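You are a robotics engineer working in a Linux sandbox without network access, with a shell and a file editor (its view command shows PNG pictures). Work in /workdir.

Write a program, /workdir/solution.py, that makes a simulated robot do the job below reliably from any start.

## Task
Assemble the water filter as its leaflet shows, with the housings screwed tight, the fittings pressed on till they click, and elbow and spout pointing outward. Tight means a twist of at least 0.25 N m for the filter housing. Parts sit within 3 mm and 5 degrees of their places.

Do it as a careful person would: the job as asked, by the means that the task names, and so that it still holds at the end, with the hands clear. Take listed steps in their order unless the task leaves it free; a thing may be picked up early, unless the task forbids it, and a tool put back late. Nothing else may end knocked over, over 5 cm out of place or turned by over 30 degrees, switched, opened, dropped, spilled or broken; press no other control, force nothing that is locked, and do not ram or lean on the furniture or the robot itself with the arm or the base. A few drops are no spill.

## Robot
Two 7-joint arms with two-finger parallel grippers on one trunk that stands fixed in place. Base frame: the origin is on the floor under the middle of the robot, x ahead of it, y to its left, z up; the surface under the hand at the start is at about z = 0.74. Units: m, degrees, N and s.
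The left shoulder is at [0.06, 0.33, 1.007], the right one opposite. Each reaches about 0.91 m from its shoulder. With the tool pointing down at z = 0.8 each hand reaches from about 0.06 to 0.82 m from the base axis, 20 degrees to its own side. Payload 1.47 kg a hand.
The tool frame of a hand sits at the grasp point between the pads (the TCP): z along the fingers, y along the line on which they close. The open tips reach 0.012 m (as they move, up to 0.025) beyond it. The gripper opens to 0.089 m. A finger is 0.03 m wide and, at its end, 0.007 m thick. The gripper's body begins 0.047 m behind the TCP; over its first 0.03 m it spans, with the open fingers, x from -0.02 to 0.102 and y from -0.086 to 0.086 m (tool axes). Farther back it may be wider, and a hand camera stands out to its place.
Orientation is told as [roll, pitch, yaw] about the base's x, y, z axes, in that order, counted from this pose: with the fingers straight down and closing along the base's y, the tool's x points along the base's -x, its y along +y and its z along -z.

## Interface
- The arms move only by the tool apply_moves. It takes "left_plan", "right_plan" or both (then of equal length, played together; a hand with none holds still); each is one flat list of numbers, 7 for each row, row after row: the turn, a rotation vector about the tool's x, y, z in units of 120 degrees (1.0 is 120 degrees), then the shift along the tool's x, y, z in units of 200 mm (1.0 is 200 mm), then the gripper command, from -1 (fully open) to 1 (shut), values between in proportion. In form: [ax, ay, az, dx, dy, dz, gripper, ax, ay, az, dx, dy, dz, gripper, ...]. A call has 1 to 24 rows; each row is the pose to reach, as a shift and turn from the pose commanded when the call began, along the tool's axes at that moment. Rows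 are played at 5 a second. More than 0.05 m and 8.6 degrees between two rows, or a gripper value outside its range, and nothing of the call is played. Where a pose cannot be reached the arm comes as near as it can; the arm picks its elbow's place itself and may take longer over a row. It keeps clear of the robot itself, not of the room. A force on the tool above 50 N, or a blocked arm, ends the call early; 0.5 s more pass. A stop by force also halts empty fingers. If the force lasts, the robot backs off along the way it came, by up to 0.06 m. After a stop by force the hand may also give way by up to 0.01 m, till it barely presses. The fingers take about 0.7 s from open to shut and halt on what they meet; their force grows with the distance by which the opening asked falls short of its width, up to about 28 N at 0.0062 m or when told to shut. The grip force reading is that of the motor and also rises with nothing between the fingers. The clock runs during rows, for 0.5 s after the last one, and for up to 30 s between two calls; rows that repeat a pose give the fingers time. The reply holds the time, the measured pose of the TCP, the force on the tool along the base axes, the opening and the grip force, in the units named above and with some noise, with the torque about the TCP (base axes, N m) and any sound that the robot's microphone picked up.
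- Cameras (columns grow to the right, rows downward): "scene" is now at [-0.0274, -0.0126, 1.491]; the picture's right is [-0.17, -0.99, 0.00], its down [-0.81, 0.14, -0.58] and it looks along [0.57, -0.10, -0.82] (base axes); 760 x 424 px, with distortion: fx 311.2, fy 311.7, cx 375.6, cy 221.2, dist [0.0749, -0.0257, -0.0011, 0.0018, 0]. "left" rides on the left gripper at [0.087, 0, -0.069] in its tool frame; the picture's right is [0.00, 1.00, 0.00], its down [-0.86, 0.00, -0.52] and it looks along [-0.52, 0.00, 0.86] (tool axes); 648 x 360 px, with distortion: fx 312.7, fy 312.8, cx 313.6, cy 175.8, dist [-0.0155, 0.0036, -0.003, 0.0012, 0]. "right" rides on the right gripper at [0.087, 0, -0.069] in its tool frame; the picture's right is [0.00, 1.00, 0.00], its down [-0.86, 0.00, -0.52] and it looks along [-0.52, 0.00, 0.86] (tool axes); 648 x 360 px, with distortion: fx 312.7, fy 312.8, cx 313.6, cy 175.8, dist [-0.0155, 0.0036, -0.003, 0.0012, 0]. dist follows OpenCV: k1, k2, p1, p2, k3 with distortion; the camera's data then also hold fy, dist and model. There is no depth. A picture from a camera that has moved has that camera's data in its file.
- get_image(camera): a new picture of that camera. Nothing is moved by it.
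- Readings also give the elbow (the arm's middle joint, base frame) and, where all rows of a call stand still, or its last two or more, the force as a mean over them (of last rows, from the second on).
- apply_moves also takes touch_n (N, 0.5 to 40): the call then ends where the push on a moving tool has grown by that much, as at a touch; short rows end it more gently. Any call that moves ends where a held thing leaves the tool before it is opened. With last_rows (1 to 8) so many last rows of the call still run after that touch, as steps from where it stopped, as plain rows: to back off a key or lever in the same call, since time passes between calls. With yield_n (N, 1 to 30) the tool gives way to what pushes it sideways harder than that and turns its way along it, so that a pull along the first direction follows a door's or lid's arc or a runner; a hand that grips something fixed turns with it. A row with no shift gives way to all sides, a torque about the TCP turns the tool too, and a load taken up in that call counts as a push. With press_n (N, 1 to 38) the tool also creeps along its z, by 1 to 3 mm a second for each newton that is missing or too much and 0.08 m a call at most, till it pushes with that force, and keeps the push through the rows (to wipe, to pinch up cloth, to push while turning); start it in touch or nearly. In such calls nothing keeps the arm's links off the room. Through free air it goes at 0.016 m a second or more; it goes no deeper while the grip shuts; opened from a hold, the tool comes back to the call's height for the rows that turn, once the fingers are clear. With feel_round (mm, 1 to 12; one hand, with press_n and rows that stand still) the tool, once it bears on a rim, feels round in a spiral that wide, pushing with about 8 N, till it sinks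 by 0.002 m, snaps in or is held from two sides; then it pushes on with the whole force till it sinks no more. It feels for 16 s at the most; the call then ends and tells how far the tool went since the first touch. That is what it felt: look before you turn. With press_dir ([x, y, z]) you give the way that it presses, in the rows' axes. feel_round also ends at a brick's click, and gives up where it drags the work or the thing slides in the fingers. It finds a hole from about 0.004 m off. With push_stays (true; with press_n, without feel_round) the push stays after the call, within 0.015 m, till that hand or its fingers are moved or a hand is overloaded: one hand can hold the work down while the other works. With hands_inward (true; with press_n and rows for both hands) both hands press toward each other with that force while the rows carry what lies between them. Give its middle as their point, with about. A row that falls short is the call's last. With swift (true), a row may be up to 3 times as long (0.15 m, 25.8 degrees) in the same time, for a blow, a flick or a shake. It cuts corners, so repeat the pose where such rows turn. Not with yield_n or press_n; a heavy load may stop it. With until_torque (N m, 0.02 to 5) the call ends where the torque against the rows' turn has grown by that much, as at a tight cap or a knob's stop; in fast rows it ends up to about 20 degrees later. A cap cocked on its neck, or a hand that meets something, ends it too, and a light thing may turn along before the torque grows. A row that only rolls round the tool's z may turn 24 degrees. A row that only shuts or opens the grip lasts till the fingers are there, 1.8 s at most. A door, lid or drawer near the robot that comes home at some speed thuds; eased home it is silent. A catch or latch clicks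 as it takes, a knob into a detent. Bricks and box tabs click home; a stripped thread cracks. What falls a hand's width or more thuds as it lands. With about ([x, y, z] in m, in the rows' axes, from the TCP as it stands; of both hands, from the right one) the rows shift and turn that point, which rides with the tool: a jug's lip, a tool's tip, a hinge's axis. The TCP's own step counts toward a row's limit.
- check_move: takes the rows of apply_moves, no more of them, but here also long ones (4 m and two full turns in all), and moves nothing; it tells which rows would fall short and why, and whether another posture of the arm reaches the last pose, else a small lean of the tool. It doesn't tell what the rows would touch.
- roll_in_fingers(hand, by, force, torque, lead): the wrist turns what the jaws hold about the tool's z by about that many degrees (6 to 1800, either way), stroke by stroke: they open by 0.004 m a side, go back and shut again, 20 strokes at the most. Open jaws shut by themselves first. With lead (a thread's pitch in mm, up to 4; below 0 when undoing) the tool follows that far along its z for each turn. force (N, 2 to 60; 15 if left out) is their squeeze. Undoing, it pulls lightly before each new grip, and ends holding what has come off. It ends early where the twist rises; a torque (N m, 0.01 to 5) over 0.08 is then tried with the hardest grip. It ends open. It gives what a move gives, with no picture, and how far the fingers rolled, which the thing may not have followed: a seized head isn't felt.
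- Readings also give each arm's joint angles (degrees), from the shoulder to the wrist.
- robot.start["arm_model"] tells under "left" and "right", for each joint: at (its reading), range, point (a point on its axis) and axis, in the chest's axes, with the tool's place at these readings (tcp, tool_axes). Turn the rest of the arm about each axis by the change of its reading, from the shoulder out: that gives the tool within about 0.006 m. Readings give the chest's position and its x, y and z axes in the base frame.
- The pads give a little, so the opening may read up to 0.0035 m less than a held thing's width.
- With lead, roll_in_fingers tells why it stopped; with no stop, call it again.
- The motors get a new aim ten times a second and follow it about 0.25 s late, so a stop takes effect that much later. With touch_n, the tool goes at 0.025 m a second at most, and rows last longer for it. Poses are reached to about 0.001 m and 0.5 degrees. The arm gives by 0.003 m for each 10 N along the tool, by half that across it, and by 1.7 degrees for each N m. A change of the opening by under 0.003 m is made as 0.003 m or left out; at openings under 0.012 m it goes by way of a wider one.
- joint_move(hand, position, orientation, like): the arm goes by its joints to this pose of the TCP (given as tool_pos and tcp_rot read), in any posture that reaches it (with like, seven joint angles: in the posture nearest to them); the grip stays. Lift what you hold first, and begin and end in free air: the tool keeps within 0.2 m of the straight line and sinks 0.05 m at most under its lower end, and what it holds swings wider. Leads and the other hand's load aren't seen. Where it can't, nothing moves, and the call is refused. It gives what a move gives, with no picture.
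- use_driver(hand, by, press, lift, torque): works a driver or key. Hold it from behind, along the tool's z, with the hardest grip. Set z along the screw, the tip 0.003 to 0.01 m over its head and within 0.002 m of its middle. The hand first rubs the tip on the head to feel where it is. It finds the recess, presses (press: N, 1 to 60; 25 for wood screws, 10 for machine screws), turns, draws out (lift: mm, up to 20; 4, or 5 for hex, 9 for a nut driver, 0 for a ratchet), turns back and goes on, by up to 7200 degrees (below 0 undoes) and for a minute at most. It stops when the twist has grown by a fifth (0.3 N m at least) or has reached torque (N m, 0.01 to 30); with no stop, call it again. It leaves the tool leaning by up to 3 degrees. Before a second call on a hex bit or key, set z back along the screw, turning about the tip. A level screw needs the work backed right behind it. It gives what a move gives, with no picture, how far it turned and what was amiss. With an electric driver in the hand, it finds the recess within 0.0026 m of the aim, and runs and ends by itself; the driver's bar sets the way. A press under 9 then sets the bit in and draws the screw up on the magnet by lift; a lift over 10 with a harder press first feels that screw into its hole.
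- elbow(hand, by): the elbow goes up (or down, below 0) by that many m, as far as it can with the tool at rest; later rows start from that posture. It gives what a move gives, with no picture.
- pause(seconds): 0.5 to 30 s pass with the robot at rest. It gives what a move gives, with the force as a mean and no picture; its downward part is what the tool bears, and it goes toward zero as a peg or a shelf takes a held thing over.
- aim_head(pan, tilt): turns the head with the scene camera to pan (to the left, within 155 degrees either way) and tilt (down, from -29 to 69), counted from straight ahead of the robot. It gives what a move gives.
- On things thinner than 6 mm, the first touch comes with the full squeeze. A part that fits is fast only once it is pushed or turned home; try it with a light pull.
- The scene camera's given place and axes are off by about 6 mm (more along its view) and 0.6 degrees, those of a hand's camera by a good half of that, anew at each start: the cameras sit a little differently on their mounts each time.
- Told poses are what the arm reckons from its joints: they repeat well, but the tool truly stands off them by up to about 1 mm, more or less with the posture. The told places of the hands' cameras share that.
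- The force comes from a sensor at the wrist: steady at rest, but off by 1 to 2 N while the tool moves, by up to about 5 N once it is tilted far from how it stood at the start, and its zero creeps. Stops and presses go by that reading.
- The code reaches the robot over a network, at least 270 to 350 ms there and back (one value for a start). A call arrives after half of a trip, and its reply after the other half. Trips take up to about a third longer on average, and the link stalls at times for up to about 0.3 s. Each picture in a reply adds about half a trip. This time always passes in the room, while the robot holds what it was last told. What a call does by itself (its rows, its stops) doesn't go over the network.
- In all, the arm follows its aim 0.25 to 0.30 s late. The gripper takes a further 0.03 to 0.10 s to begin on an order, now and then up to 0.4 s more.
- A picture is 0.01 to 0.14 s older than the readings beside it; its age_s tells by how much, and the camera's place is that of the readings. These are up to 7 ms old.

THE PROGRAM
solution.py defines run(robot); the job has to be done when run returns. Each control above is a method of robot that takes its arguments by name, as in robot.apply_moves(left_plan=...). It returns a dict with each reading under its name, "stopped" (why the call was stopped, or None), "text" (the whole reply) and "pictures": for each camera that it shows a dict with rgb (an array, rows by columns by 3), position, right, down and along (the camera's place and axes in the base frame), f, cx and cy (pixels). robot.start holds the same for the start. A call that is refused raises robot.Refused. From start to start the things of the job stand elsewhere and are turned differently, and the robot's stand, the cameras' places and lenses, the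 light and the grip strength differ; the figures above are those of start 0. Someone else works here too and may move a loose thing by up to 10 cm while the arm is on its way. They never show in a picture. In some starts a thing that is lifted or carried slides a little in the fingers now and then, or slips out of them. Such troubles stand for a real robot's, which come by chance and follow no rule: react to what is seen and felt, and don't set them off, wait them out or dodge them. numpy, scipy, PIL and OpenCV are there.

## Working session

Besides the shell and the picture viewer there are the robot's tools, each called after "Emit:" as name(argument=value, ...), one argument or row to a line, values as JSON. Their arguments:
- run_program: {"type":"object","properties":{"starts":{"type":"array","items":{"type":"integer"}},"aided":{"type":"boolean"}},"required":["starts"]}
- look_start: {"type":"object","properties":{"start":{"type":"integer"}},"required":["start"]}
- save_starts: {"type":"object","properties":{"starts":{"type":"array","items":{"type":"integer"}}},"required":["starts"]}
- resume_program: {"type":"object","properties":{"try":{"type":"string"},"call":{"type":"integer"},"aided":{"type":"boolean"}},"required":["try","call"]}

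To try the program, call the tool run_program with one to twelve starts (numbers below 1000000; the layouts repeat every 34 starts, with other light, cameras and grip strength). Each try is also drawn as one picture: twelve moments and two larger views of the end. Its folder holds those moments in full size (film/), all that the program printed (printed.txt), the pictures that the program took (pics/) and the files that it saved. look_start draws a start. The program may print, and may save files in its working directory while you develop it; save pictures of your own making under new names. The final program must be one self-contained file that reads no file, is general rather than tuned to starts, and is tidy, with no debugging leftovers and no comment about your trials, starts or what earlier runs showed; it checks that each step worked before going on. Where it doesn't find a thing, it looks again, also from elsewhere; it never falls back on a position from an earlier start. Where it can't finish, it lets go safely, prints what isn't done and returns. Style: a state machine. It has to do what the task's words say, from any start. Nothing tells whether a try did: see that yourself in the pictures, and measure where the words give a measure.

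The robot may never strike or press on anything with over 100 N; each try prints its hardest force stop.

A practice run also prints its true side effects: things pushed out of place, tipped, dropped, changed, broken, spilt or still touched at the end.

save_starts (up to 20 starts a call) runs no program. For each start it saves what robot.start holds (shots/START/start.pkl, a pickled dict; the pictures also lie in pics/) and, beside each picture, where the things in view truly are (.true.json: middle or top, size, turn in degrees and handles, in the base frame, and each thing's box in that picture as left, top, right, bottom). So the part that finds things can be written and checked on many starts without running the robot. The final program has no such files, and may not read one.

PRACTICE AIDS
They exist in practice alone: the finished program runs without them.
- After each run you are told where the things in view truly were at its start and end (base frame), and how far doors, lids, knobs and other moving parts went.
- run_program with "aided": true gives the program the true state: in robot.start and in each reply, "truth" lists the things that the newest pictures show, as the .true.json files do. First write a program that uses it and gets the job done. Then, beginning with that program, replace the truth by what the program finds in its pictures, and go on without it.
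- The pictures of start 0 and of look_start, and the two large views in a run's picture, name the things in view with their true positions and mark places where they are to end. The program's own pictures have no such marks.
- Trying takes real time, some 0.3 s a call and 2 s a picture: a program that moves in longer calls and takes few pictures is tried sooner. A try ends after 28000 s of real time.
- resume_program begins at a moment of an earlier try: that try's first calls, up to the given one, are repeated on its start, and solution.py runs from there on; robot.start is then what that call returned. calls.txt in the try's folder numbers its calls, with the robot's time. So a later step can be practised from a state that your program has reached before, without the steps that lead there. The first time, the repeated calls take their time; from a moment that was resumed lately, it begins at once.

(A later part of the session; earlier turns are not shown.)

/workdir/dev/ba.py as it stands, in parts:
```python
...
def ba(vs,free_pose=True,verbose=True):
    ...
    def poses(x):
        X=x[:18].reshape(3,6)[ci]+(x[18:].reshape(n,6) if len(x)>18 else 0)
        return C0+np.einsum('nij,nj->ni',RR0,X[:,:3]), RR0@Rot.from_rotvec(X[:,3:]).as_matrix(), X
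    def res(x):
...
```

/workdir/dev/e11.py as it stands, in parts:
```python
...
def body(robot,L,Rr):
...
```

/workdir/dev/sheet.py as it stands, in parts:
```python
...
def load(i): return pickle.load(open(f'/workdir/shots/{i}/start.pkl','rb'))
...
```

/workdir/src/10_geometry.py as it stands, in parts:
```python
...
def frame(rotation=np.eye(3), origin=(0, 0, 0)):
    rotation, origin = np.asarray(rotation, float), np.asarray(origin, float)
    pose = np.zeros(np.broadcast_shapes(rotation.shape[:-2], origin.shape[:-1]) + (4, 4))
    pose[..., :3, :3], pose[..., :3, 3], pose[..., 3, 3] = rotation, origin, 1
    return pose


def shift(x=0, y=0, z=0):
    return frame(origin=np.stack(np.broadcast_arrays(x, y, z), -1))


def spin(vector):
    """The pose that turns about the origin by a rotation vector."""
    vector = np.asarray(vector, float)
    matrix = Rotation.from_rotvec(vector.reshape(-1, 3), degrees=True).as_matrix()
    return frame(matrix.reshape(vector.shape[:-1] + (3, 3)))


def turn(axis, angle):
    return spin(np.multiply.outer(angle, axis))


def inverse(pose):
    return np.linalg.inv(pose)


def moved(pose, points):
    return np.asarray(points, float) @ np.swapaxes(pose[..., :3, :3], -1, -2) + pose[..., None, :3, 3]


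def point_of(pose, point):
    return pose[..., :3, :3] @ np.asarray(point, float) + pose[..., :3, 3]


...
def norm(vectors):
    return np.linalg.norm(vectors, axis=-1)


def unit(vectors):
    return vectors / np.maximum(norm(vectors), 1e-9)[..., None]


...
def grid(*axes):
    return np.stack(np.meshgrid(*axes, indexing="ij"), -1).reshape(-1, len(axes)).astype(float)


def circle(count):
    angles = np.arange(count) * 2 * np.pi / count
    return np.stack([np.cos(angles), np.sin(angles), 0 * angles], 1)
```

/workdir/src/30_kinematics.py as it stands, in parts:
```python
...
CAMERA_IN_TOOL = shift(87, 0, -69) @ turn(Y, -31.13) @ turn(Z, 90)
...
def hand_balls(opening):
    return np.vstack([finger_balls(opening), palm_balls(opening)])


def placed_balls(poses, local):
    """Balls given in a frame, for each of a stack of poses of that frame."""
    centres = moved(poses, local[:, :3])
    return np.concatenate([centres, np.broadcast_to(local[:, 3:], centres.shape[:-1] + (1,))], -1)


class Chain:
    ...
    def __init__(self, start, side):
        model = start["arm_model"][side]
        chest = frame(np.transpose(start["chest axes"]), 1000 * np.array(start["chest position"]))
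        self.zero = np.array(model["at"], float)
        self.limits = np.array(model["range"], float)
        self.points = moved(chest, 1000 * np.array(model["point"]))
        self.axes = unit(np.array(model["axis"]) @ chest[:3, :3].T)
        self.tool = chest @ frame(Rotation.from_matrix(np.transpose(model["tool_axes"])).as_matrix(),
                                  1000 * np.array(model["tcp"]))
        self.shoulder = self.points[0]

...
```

View /workdir/view/a.png

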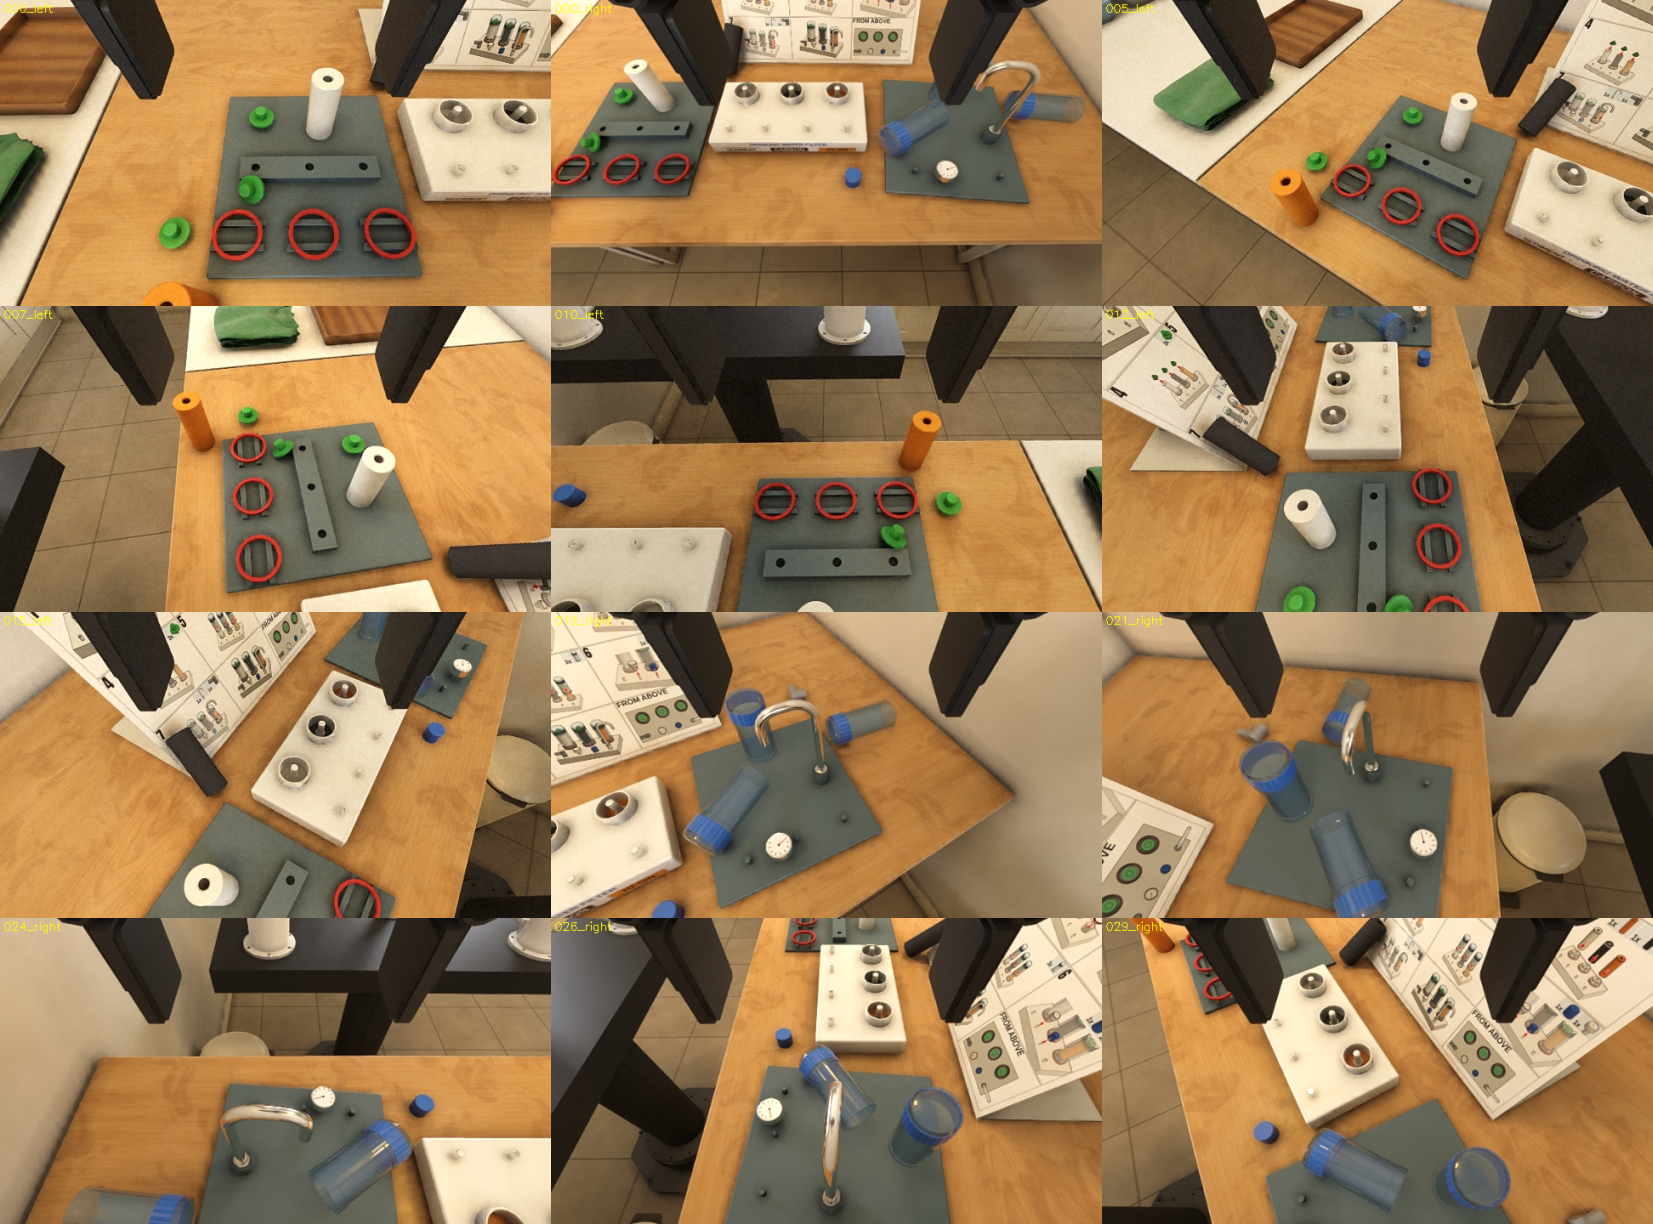

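```bash
cd /workdir/src && cat > 20_shapes.py <<'EOF'


# --------------------------------------------------------------------------------------------
# Shapes of the things on the table, each built of rods and slabs
# --------------------------------------------------------------------------------------------

TABLE = 740.0
Solid = namedtuple("Solid", "pose half is_round bore colour")


def rod(radius, bottom, top, colour, pose=np.eye(4), bore=0.0):
    return Solid(pose @ shift(z=(bottom + top) / 2), np.array([radius, radius, (top - bottom) / 2]), True, bore, colour)


def slab(length, width, bottom, top, colour, pose=np.eye(4)):
    return Solid(pose @ shift(z=(bottom + top) / 2), np.array([length, width, top - bottom]) / 2, False, 0.0, colour)


def gap_to(solid, pose, points):
    """Signed distances of points from a solid that belongs to a body at this pose."""
    place = pose @ solid.pose
    local = np.abs((points - place[:3, 3]) @ place[:3, :3])
    if solid.is_round:
        radial = np.hypot(local[..., 0], local[..., 1])
        sides = [np.maximum(radial - solid.half[0], solid.bore - radial) if solid.bore else radial - solid.half[0],
                 local[..., 2] - solid.half[2]]
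    else:
        sides = [local[..., i] - solid.half[i] for i in range(3)]
    return np.sqrt(sum(np.maximum(side, 0) ** 2 for side in sides)) + np.minimum(np.maximum.reduce(sides), 0)


def ray_entry(solid, pose, origin, directions):
    """How far along each direction a ray from the origin enters the solid; infinite on a miss."""
    place = pose @ solid.pose
    start, way = (origin - place[:3, 3]) @ place[:3, :3], directions @ place[:3, :3] + 1e-12
    ends = (np.array([-solid.half, solid.half]) - start)[:, None] / way
    enter, leave = ends.min(0), ends.max(0)
    if not solid.is_round:
        enter, leave = enter.max(1), leave.min(1)
        return np.where((enter < leave) & (leave > 0), enter, np.inf)
    square = np.sum(way[:, :2] ** 2, 1)
    nearest = -(way[:, :2] @ start[:2]) / square
    miss = start[:2] @ start[:2] / square - nearest ** 2
    outer, inner = (np.sqrt(np.maximum(r ** 2 / square - miss, 0)) for r in (solid.half[0], solid.bore))
    enter, leave = np.maximum(enter[:, 2], nearest - outer), np.minimum(leave[:, 2], nearest + outer)
    enter = np.where(np.abs(enter - nearest) < inner, nearest + inner, enter)
    return np.where((enter < leave) & (leave > 0), enter, np.inf)


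def skin(solid, spacing):
    """Points on the surface of a solid, in the frame of its body."""
    def steps(half):
        return np.linspace(-half, half, int(np.ceil(2 * half / spacing)) + 1)

    if solid.is_round:
        radius, height = solid.half[0], solid.half[2]
        rings = [(radius, z) for z in steps(height)]
        rings += [(r, z) for r in np.arange(radius - spacing, solid.bore, -spacing) for z in (-height, height)]
        points = np.vstack([circle(max(6, int(2 * np.pi * r / spacing))) * r + z * Z for r, z in rings])
    else:
        points = grid(*map(steps, solid.half))
        points = points[np.isclose(np.abs(points), solid.half).any(1)]
    return moved(solid.pose, points)


BASE_TOP = 36.0
COLLARS = [(-87, 32), (0, 32), (87, 32)]
STUDS = {"elbow": (-105, -50), "gauge": (-40, -50), "knob": (35, -50), "spout": (105, -50)}
STUD_HEIGHT = 14.0
SPOUT_HOLDER = shift(-10, -70, 8)
SPOUT_BEND = [rod(6, -6, 6, "chrome", shift(35, 0, 135) @ turn(Y, angle) @ shift(-35)) for angle in range(9, 180, 18)]
LEAFLET_FACE = turn(Y, 33.5)

SHAPES = {
    "ring": [rod(28, 0, 5, "red", bore=23.7)],
    "sediment": [rod(18.8, 0, 100, "white")],
    "carbon": [rod(18.8, 0, 100, "black")],
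    "resin": [rod(18.8, 0, 100, "orange")],
    "plug": [rod(4.7, 0, 12, "green"), rod(18, 12, 16, "green"), rod(8, 16, 30, "green")],
    "housing": [rod(25, 0, 94, "glass"), rod(28, 94, 118, "blue"), rod(25, 118, 124, "glass")],
    "gauge": [rod(8, 0, 20, "chrome"), rod(17, 20, 33.5, "chrome"), rod(15.5, 33.5, 34, "white")],
    "knob": [rod(14, 0, 24, "blue")],
    "elbow": [rod(10, 0, 32, "grey"), rod(7.5, 6, 34, "grey", shift(z=23) @ turn(Y, 90))],
    "spout": [rod(10, 0, 30, "chrome"), rod(6, 30, 135, "chrome"), *SPOUT_BEND, rod(6, 121, 135, "chrome", shift(70))],
    "base": [slab(280, 150, 0, BASE_TOP, "white"),
             *[rod(22.7, BASE_TOP, BASE_TOP + 20, "white", shift(*at), bore=20) for at in COLLARS],
             *[rod(5, BASE_TOP, BASE_TOP + 26, "white", shift(*at)) for at in COLLARS],
             *[rod(radius, BASE_TOP, BASE_TOP + STUD_HEIGHT, "chrome", shift(*at))
               for radius, at in zip((4.5, 3.5, 4, 5), STUDS.values())]],
    "ring board": [slab(270, 240, 0, 8, "teal"), slab(34, 182, 8, 22, "teal", shift(-5)),
                   *[slab(7, 60, 8, 16, "teal", shift(x, y)) for x in (-104, -76) for y in (-87, 0, 87)]],
    "spout board": [slab(270, 240, 0, 8, "teal"), rod(13, 0, 26, "teal", SPOUT_HOLDER, bore=10),
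                    *[rod(4, 8, 20, "teal", shift(-95, y)) for y in (-70, 0, 70)]],
    "leaflet": [slab(3, 430, 0, 318, "paper", LEAFLET_FACE)],
}


class Body:
    """A thing in the robot's model of the table."""

    def __init__(self, kind, pose):
        self.kind, self.pose = kind, pose
        self.solids = SHAPES[kind]
        self.skin = np.vstack([skin(solid, 6 if max(solid.half) < 100 else 25) for solid in self.solids])
        self.middle = (self.skin.min(0) + self.skin.max(0)) / 2
        self.reach = norm(self.skin - self.middle).max()

    @property
    def centre(self):
        return point_of(self.pose, self.middle)

    def gap(self, points):
        return np.min([gap_to(solid, self.pose, points) for solid in self.solids], 0)

    def entry(self, origin, directions):
        return np.min([ray_entry(solid, self.pose, origin, directions) for solid in self.solids], 0)
EOF
cat > 40_camera.py <<'EOF'


# --------------------------------------------------------------------------------------------
# Pictures
# --------------------------------------------------------------------------------------------

class Camera:
    """A hand camera.  `mount` corrects the pose that the robot tells for it."""

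    def __init__(self, picture):
        self.matrix = np.array([[picture["f"], 0, picture["cx"]],
                                [0, picture.get("fy", picture["f"]), picture["cy"]], [0, 0, 1]])
        self.height, self.width = picture["rgb"].shape[:2]
        self.maps = cv2.initUndistortRectifyMap(self.matrix, np.array(picture.get("dist", np.zeros(5)), float),
                                                None, self.matrix, (self.width, self.height), cv2.CV_32FC1)
        self.mount = np.eye(4)


class View:
    """One picture, free of distortion, with the place from which it was taken."""

    def __init__(self, camera, picture, opening):
        self.camera, self.opening = camera, opening
        self.rgb = cv2.remap(picture["rgb"], *camera.maps, cv2.INTER_CUBIC, borderMode=cv2.BORDER_REPLICATE)
        axes = np.transpose([picture["right"], picture["down"], picture["along"]])
        self.told = frame(Rotation.from_matrix(axes).as_matrix(), 1000 * np.array(picture["position"]))
        self.tool = self.told @ inverse(CAMERA_IN_TOOL)

    @property
    def pose(self):
        return self.told @ self.camera.mount

    @property
    def eye(self):
        return self.pose[:3, 3]

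    def project(self, points):
        pose = self.pose
        seen = (points - pose[:3, 3]) @ (pose[:3, :3] @ self.camera.matrix.T)
        return np.where(seen[..., 2:] > 10, seen[..., :2] / np.maximum(seen[..., 2:], 10), -1e4)

    def bearings(self, pixels):
        return np.c_[pixels, np.ones(len(pixels))] @ inverse(self.camera.matrix).T

    def rays(self, pixels):
        return self.bearings(pixels) @ self.pose[:3, :3].T


def crossing(eye_a, ray_a, eye_b, ray_b):
    """Where pairs of rays meet, and the angle in radians by which they miss each other."""
    ray_a, ray_b, between = unit(ray_a), unit(ray_b), eye_b - eye_a
    normal = np.cross(ray_a, ray_b)
    size = norm(normal) + 1e-9
    far_a, far_b = (np.sum(np.cross(between, ray) * normal, -1) / size ** 2 for ray in (ray_b, ray_a))
    points = (eye_a + ray_a * far_a[:, None] + eye_b + ray_b * far_b[:, None]) / 2
    return points, np.sum(between * normal, -1) / size / np.hypot(far_a, far_b)


def feature_pairs(views):
    """Features found in two views: the views' numbers and the two bearings."""
    sift, matcher, features, pairs = cv2.SIFT_create(1500, contrastThreshold=0.015), cv2.BFMatcher(), [], []
    for view in views:
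        spots, looks = sift.detectAndCompute(cv2.cvtColor(view.rgb, cv2.COLOR_RGB2GRAY), None)
        features.append((view.bearings(np.reshape([spot.pt for spot in spots], (-1, 2)) - 0.25), looks))
    for (i, (ways_a, looks_a)), (j, (ways_b, looks_b)) in itertools.combinations(enumerate(features), 2):
        if min(len(ways_a), len(ways_b)) > 2 and norm(views[i].eye - views[j].eye) > 40:
            pairs += [(i, j, *ways_a[best.queryIdx], *ways_b[best.trainIdx])
                      for best, second in matcher.knnMatch(looks_a, looks_b, 2) if best.distance < 0.75 * second.distance]
    return np.reshape(pairs, (-1, 8))


def calibrate(cameras, views):
    """Finds how the cameras really sit on the hands: rays to one feature must meet, and the
    features of the table top must lie at its height."""
    told = np.array([view.told for view in views])
    owner = np.array([cameras.index(view.camera) for view in views])
    spread = np.tile([3, 3, 3, 0.35, 0.35, 0.35], len(cameras))

    def mounts(errors):
        errors = (errors * spread).reshape(-1, 6)
        return frame(origin=errors[:, :3]) @ spin(errors[:, 3:])

    def meet(errors, pairs):
        poses = told @ mounts(errors)[owner]
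        a, b = poses[pairs[:, 0].astype(int)], poses[pairs[:, 1].astype(int)]
        points, miss = crossing(a[:, :3, 3], np.einsum("nij,nj->ni", a[:, :3, :3], pairs[:, 2:5]),
                                b[:, :3, 3], np.einsum("nij,nj->ni", b[:, :3, :3], pairs[:, 5:8]))
        return points[:, 2] - TABLE, miss * cameras[0].matrix[0, 0]

    def misfit(errors):
        height, miss = meet(errors, pairs)
        return np.r_[miss, 0.15 * height[on_table]]

    errors, pairs = np.zeros(len(spread)), feature_pairs(views)
    height, miss = meet(errors, pairs)
    pairs = pairs[(np.abs(miss) < 10) & (height > -25) & (height < 300)]
    on_table = np.zeros(len(pairs), bool)
    for scale in (2.0, 0.5, 0.4, 0.3):
        errors = least_misfit(misfit, errors, scale, 0.4)[0]
        height, miss = meet(errors, pairs)
        heights = np.arange(-7, 7, 0.25)
        level = heights[np.argmax(np.exp(-(height[np.abs(miss) < 0.6, None] - heights) ** 2 / 4).sum(0))]
        on_table = (np.abs(miss) < 0.6) & (np.abs(height - level) < 2.5) & (scale < 1)
    for camera, mount in zip(cameras, mounts(errors)):
        camera.mount = mount
    return errors*spread, len(pairs), on_table.sum(), np.median(np.abs(miss)), level


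def least_misfit(misfit, values, scale, noise, rounds=5):
    """Robust Gauss-Newton.  The values are counted in spreads about their expected zero.
    Returns them with their covariance."""
    for _ in range(rounds):
        residual = misfit(values)
        weight = 1 / np.sqrt(1 + (residual / scale) ** 2) / noise
        slope = np.stack([misfit(values + step) - residual for step in 1e-4 * np.eye(len(values))], 1) * 1e4
        slope *= weight[:, None]
        covariance = inverse(slope.T @ slope + np.eye(len(values)))
        values = values - covariance @ (slope.T @ (residual * weight) + values)
    return values, covariance
EOF
cd /workdir && cat > dev/load.py <<'EOF'
import glob,pickle,time,os,sys
import numpy as np
np.set_printoptions(precision=1,suppress=True,linewidth=170)
for _f in sorted(glob.glob('/workdir/src/[0-9]*.py')): exec(compile(open(_f).read(),_f,'exec'))
KIND={'filter base':'base','sealing ring':'ring','sediment cartridge':'sediment','carbon cartridge':'carbon','resin cartridge':'resin','cartridge plug':'plug','filter housing':'housing','inlet elbow':'elbow','pressure gauge':'gauge','flow knob':'knob','filter spout':'spout'}
def surveys(): return sorted(glob.glob('/workdir/runs/*/survey.pkl'),key=lambda f:int(f.split('start')[1].split('/')[0]))
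def sid(f): return int(f.split('start')[1].split('/')[0])
def load_survey(f,cal=True):
    d=pickle.load(open(f,'rb')); s=d['start']
    cams={k:Camera(s['pictures'][k]) for k in ('left','right')}
    views=[View(cams[k],s['pictures'][k],1000*s[k+'_grip_width']) for k in cams]
    views+=[View(cams[k],p['pictures'][k],1000*r[k+'_grip_width']) for k,r,p in d['views']]
    if cal:
        c=f[:-4]+'_cal.pkl'
        if not os.path.exists(c): calibrate(list(cams.values()),views); pickle.dump({k:v.mount for k,v in cams.items()},open(c,'wb'))
        for k,m in pickle.load(open(c,'rb')).items(): cams[k].mount=m
    return s,cams,views
def truth_bodies(truth):
    out=[]
    for t in truth:
        k=KIND.get(t['name'])
        if not k: continue
        b=Body(k,np.eye(4)); R=turn(Z,t['yaw'])@turn(Y,t['tilt'] if t['tilt']>8 else 0)
        b.pose=frame(origin=1000*np.array(t['centre']))@R@frame(origin=-b.middle); b.t=t; out.append(b)
    return out
def save_img(imgs,cols,name='/workdir/view/a.png',scale=1):
    imgs=[cv2.resize(np.ascontiguousarray(i),None,fx=scale,fy=scale,interpolation=cv2.INTER_AREA if scale<1 else cv2.INTER_LINEAR) if scale!=1 else i for i in imgs]
    h=max(i.shape[0] for i in imgs); w=max(i.shape[1] for i in imgs); rows=-(-len(imgs)//cols); M=np.zeros((rows*h,cols*w,3),np.uint8)
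    for n,i in enumerate(imgs):
        if i.ndim==2: i=np.dstack([i]*3)
        M[n//cols*h:n//cols*h+i.shape[0],n%cols*w:n%cols*w+i.shape[1]]=np.clip(i,0,255)
    cv2.imwrite(name,M[:,:,::-1])
EOF
python3 - <<'EOF'
exec(open('/workdir/dev/load.py').read())
np.set_printoptions(precision=2)
for f in surveys():
    s,cams,views=load_survey(f,False); t=time.time()
    print(sid(f),*calibrate(list(cams.values()),views),round(time.time()-t,1))
EOF
```

```text
34 [-1.44  3.8   5.23 -0.31  0.38 -0.3  -1.42 -3.05 -2.37 -0.08  0.21 -0.26] 1417 45 0.24605400599309915 -0.25 1.6
35 [ 2.8  -1.39 -7.32 -0.08 -0.03  0.22 -1.01  0.15  4.54 -0.64 -0.31 -0.25] 1298 71 0.273156087898314 -0.25 1.7
36 [-3.31 -1.52  5.69  0.04  0.27 -0.18 -1.45  2.05  5.96  0.03 -0.36  0.36] 837 48 0.2103482192989514 0.25 1.4
37 [-0.61  2.94 -0.52 -0.09  0.31  0.17 -2.37 -0.   -1.59 -0.19 -0.13 -0.2 ] 1380 73 0.21880253620242504 -0.25 1.5
38 [-3.1  -3.37  4.32 -0.01 -0.03  0.44 -0.53 -0.92  0.87 -0.18 -0.19  0.19] 1070 133 0.29050713633159125 0.0 1.4
39 [ 2.2  -2.3  -2.03  0.09  0.1   0.13  2.69  3.29  1.42 -0.12  0.01 -0.23] 1641 45 0.17268403936552779 0.0 1.1
40 [ 1.22  2.19  2.62 -0.04 -0.13 -0.47  2.52  0.45  1.05 -0.17  0.14 -0.24] 1102 51 0.21260580191212375 0.0 1.3
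41 [ 3.36 -1.5   0.45 -0.37  0.22  0.08  2.23 -2.29  5.29 -0.05  0.19  0.07] 1304 75 0.21000685885595374 0.0 1.4
42 [-1.13 -0.88  2.29 -0.19 -0.42 -0.07  2.01 -0.63 -4.43 -0.14 -0.06  0.01] 1249 74 0.24458055377561416 0.25 1.2
43 [ 0.29 -1.64  6.26  0.2   0.14 -0.28  2.16  0.12  0.49 -0.19 -0.08 -0.25] 1405 94 0.24395420066599985 0.0 1.3
44 [ 0.35 -3.85 -4.08  0.22  0.11 -0.27  1.93  0.96 -4.48 -0.06  0.24 -0.34] 1531 105 0.2042810753426538 0.25 1.2
45 [-0.76  1.26 -2.96 -0.23 -0.    0.17  1.15  1.85 -4.04 -0.11 -0.   -0.53] 1461 57 0.24733337480771497 0.0 1.4
```

```bash
cd /workdir && cat > dev/colours.py <<'EOF'
exec(open('/workdir/dev/load.py').read())
def labels(view,bodies):
    h,w=view.rgb.shape[:2]; px=grid(np.arange(h),np.arange(w))[:,::-1]; d=view.rays(px); eye=view.eye
    best=np.where(d[:,2]<-1e-3,(TABLE-eye[2])/np.minimum(d[:,2],-1e-3),np.inf); lab=np.full(len(d),'wood',dtype='U12')
    P=eye+d*np.minimum(best,1e5)[:,None]
    lab[~((P[:,0]>off[0]+350)&(P[:,0]<off[0]+1140)&(P[:,1]>off[1]-610)&(P[:,1]<off[1]+630))]='out'
    for b in bodies:
        for s in b.solids:
            c=view.project(moved(b.pose,skin(s,20)))
            if c.min()<-5000: sel=np.arange(len(d))
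            else: sel=np.flatnonzero((px>=c.min(0)-3).all(1)&(px<=c.max(0)+3).all(1))
            if len(sel)==0: continue
            t=ray_entry(s,b.pose,eye,d[sel]); k=t<best[sel]; ks=sel[k]
            name=s.colour if not getattr(b,'vague',0) else 'out'
            if name=='glass': lab[ks]=np.char.add('g_',lab[ks])
            elif b.kind=='base' and name=='white': lab[ks]='base' if not s.is_round else 'out'
            elif b.kind=='gauge' and name=='white': lab[ks]='dial'
            elif b.kind=='housing': lab[ks]='band'
            else: lab[ks]=name
            best[ks]=t[k]
    lab=lab.reshape(h,w); m=np.zeros((h,w),np.uint8)
    B=placed_balls(view.tool,hand_balls(view.opening))
    for b in B:
        z=(b[:3]-eye)@view.pose[:3,2]
        if z>30: cv2.circle(m,tuple(view.project(b[:3]).astype(int).tolist()),int((b[3]+4)*312/z),1,-1)
    lab[m>0]='out'
    return lab
out=[]
for f in surveys():
    s,cams,views=load_survey(f); B=truth_bodies(s['truth'])
    r=[b for b in B if b.kind=='ring'][1]; mat=Body('ring board',frame(origin=np.r_[r.centre[:2],740])@turn(Z,r.t['yaw']+90)@shift(90)); 
    off=np.round((mat.pose[:2,3]-(560,305))/50)*50
    m2=Body('spout board',shift(560+off[0],-295+off[1],740)); m2.vague=1; m2.solids=[slab(340,310,0,8,'x'),rod(20,0,180,'x',SPOUT_HOLDER),slab(30,100,110,190,'x',SPOUT_HOLDER@shift(0,35))]
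    m3=Body('spout board',shift(560+off[0],-295+off[1],740.1)); m3.solids=[slab(200,170,0,8,'teal')]
    lf=Body('leaflet',shift(770+off[0],-10+off[1],740))
    el=[b for b in B if b.kind=='elbow'][0]; el.pose=frame(origin=el.centre); el.solids=[rod(28,-10,10,'x')]; el.vague=1
    B=[mat,m2,m3,lf]+sorted(B,key=lambda b:b.kind=='housing')
    for n,v in enumerate(views):
        lab=labels(v,B); D={}
        for name in np.unique(lab):
            m=cv2.erode((lab==name).astype(np.uint8),np.ones((3,3),np.uint8))>0
            if m.sum()>10 and 'out' not in name:
                p=v.rgb[m]; D[str(name)]=p[np.random.permutation(len(p))[:400]]
        out.append((sid(f),n,D))
pickle.dump(out,open('/workdir/dev/colours.pkl','wb'))
EOF
time python3 dev/colours.py; python3 - <<'EOF'
import pickle,numpy as np
np.set_printoptions(precision=0,suppress=True,linewidth=170)
O=pickle.load(open('/workdir/dev/colours.pkl','rb'))
for s,n,D in O:
    if s in (34,38,41) : print(s,n,*[f"{k} {np.median(D[k],0)}" for k in ('wood','teal','base','green','band') if k in D])
EOF
```

```text
34 0 wood [195. 134.  74.] teal [85. 88. 80.] base [213. 196. 178.] green [ 65. 128.  50.] band [130. 105.  82.]
34 1 wood [158. 109.  59.] teal [71. 78. 73.] base [208. 197. 174.] green [ 51. 108.  39.] band [105.  86.  86.]
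34 2 wood [181. 124.  68.] teal [75. 79. 72.] base [138. 115.  95.] green [ 53. 111.  42.]
34 3 wood [185. 128.  69.] teal [75. 78. 73.] green [ 76. 132.  53.]
34 4 wood [194. 134.  74.] teal [78. 83. 77.] base [209. 189. 167.] green [ 53. 115.  42.]
34 5 wood [191. 131.  71.] teal [80. 85. 79.] base [225. 206. 182.] green [ 56. 120.  45.] band [115.  90.  67.]
34 6 wood [166. 113.  61.] teal [68. 71. 67.] base [198. 181. 161.] green [43. 98. 34.] band [102.  90.  77.]
34 7 wood [137.  94.  50.] teal [63. 70. 66.] base [216. 203. 178.] green [ 60. 127.  47.] band [100.  83.  81.]
34 8 wood [149. 103.  54.] teal [62. 70. 66.] base [231. 218. 191.] band [95. 87. 84.]
34 9 wood [143.  99.  53.] teal [63. 70. 65.] base [213. 199. 174.] green [ 56. 115.  42.] band [ 84.  92. 107.]
34 10 wood [178. 124.  66.] teal [83. 89. 82.] base [236. 222. 196.] green [ 54. 116.  44.] band [113. 123. 127.]
34 11 wood [169. 118.  62.] teal [76. 80. 71.] base [226. 212. 184.] green [ 56. 114.  42.] band [117. 110.  92.]
38 0 wood [214. 152.  79.] teal [92. 95. 83.] base [237. 220. 185.] green [ 76. 150.  53.]
38 1 wood [197. 136.  69.] teal [87. 91. 79.] base [243. 224. 190.] green [ 67. 140.  53.] band [121. 104.  85.]
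38 2 wood [209. 149.  78.] teal [97. 98. 82.] base [233. 216. 182.] green [ 68. 144.  50.]
38 3 wood [229. 163.  86.] teal [109. 110.  92.] base [253. 237. 203.] green [ 77. 156.  54.]
38 4 wood [195. 136.  68.] teal [84. 85. 74.] base [208. 193. 165.] green [ 65. 132.  46.]
38 5 wood [196. 137.  70.] teal [90. 92. 79.] base [227. 211. 178.] green [ 70. 141.  51.] band [76. 82. 79.]
38 6 wood [204. 144.  74.] teal [104. 106.  89.] base [235. 219. 185.]
38 7 wood [185. 126.  63.] teal [93. 96. 84.] base [250. 232. 198.] band [102. 106. 104.]
38 8 wood [184. 125.  64.] teal [89. 92. 81.] band [ 80.  90. 104.]
38 9 wood [189. 128.  64.] teal [93. 96. 84.] base [252. 232. 197.] band [113. 107.  86.]
38 10 wood [194. 135.  70.] teal [98. 99. 85.] base [254. 239. 203.] band [56. 70. 87.]
38 11 wood [191. 132.  66.] teal [92. 95. 81.] base [254. 235. 197.] band [ 88.  96. 108.]
41 0 wood [167. 117.  66.] teal [77. 80. 74.] green [ 48. 110.  43.]
41 1 wood [157. 109.  63.] teal [69. 74. 70.] base [218. 205. 190.] green [ 56. 110.  46.] band [131.  87.  50.]
41 2 wood [200. 142.  80.] teal [83. 89. 86.] base [223. 211. 193.] green [ 62. 137.  56.]
41 3 wood [187. 134.  76.] teal [85. 88. 82.] green [ 68. 129.  53.]
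41 4 wood [170. 120.  65.] teal [73. 79. 75.] base [199. 189. 174.] green [ 52. 114.  47.]
41 5 wood [183. 131.  76.] teal [84. 90. 87.] base [220. 208. 190.] green [ 54. 126.  51.]
41 6 wood [184. 130.  74.] teal [83. 90. 84.] base [218. 210. 195.] green [ 72. 137.  55.]
41 7 wood [155. 107.  60.] teal [75. 80. 75.] base [229. 216. 201.] band [125.  89.  53.]
41 8 wood [168. 115.  64.] teal [78. 83. 78.] band [62. 75. 99.]
41 9 wood [151. 102.  55.] teal [82. 87. 82.] base [234. 218. 202.] band [ 70.  85. 116.]
41 10 wood [155. 107.  60.] teal [77. 79. 73.] base [206. 193. 177.] green [ 50. 104.  42.] band [49. 58. 73.]
41 11 wood [169. 117.  65.] teal [83. 86. 81.] base [229. 214. 198.] green [ 61. 124.  50.]
real	1m51.322s
user	2m29.732s
sys	0m2.291s
```

```bash
cd /workdir && sed -i "s|    B=\[mat,m2,m3,lf\]|    for b in B:\n        if b.t['tilt']>8 and b.kind!='elbow': b.pose=frame(origin=b.centre); b.solids=[rod(b.reach+3,-30,35,'x')]; b.vague=1\n    B=[mat,m2,m3,lf]|" dev/colours.py && python3 dev/colours.py && python3 - <<'EOF'
import pickle,numpy as np,cv2
np.set_printoptions(precision=2,suppress=True,linewidth=170)
O=pickle.load(open('/workdir/dev/colours.pkl','rb'))
F={}
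for s,n,D in O:
    if 'wood' not in D: continue
    w=np.median(np.log(D['wood']+8.),0)
    for k,p in D.items():
        l=np.log(p+8.)-w; F.setdefault(k,[]).append(np.c_[l[:,0]-l[:,1],l[:,2]-l[:,1],l[:,1]])
for k in F:
    f=np.vstack(F[k]); F[k]=f; print(k,len(f),np.percentile(f,5,0),np.median(f,0),np.percentile(f,95,0))
col=dict(wood=(200,140,70),teal=(0,130,130),base=(255,255,255),white=(255,255,150),black=(120,120,120),orange=(255,120,0),red=(255,0,0),green=(0,255,0),blue=(0,0,255),band=(100,100,255),g_wood=(255,0,255),g_teal=(0,255,255),dial=(255,200,200),paper=(160,160,100))
im=np.zeros((700,1500,3),np.uint8)
for i,(k,c) in enumerate(col.items()):
    if k not in F: continue
    f=F[k][np.random.permutation(len(F[k]))[:2500]]
    for a,b,o in ((f[:,0]*250+400,-f[:,1]*250+450,0),(f[:,1]*250+200,-f[:,2]*250+220,750)):
        a=np.clip(a,0,748).astype(int)+o; b=np.clip(b,0,698).astype(int); im[b,a]=c; im[b+1,a]=c
    cv2.putText(im,k,(620,20+i*20),0,0.6,c,1)
cv2.imwrite('/workdir/view/a.png',im[:,:,::-1])
EOF
```

```text
band 40791 [-0.61 -0.04 -0.66] [-0.36  0.5  -0.27] [0.04 0.96 0.06]
base 49840 [-0.3   0.3  -0.27] [-0.27  0.45  0.46] [-0.14  0.5   0.65]
black 26611 [-0.32  0.25 -1.78] [-0.21  0.48 -1.4 ] [-0.05  0.62 -0.88]
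chrome 22446 [-0.43  0.36 -0.66] [-0.26  0.43  0.23] [-0.21  0.51  0.56]
green 37867 [-1.31 -0.55 -0.51] [-1.02 -0.33 -0.02] [-0.78 -0.15  0.2 ]
paper 44841 [-0.31  0.01 -0.29] [-0.26  0.44  0.35] [0.02 0.51 0.58]
red 37347 [ 0.57  0.23 -1.73] [ 0.83  0.36 -0.97] [ 1.09  0.46 -0.69]
teal 57600 [-0.45  0.42 -0.88] [-0.39  0.49 -0.35] [-0.3   0.55 -0.17]
white 34387 [-0.32  0.34 -0.33] [-0.27  0.44  0.2 ] [-0.19  0.52  0.54]
wood 57600 [-0.09 -0.06 -0.28] [0. 0. 0.] [0.05 0.22 0.2 ]
blue 24178 [-0.86  0.8  -1.19] [-0.69  1.01 -0.31] [-0.24  1.13 -0.1 ]
orange 25629 [ 0.14 -0.69 -0.95] [ 0.29 -0.52 -0.47] [ 0.43 -0.29  0.06]
dial 17683 [-0.31  0.43  0.32] [-0.28  0.46  0.56] [-0.22  0.5   0.65]
g_teal 7928 [-0.57  0.54 -0.74] [-0.51  0.64 -0.54] [-0.41  0.72 -0.36]
g_band 8826 [-0.47  0.49 -0.54] [-0.4   0.66 -0.29] [-0.3   0.78 -0.07]
g_wood 834 [-0.52  0.19 -0.6 ] [-0.37  0.53 -0.38] [-0.1   0.84 -0.11]
```

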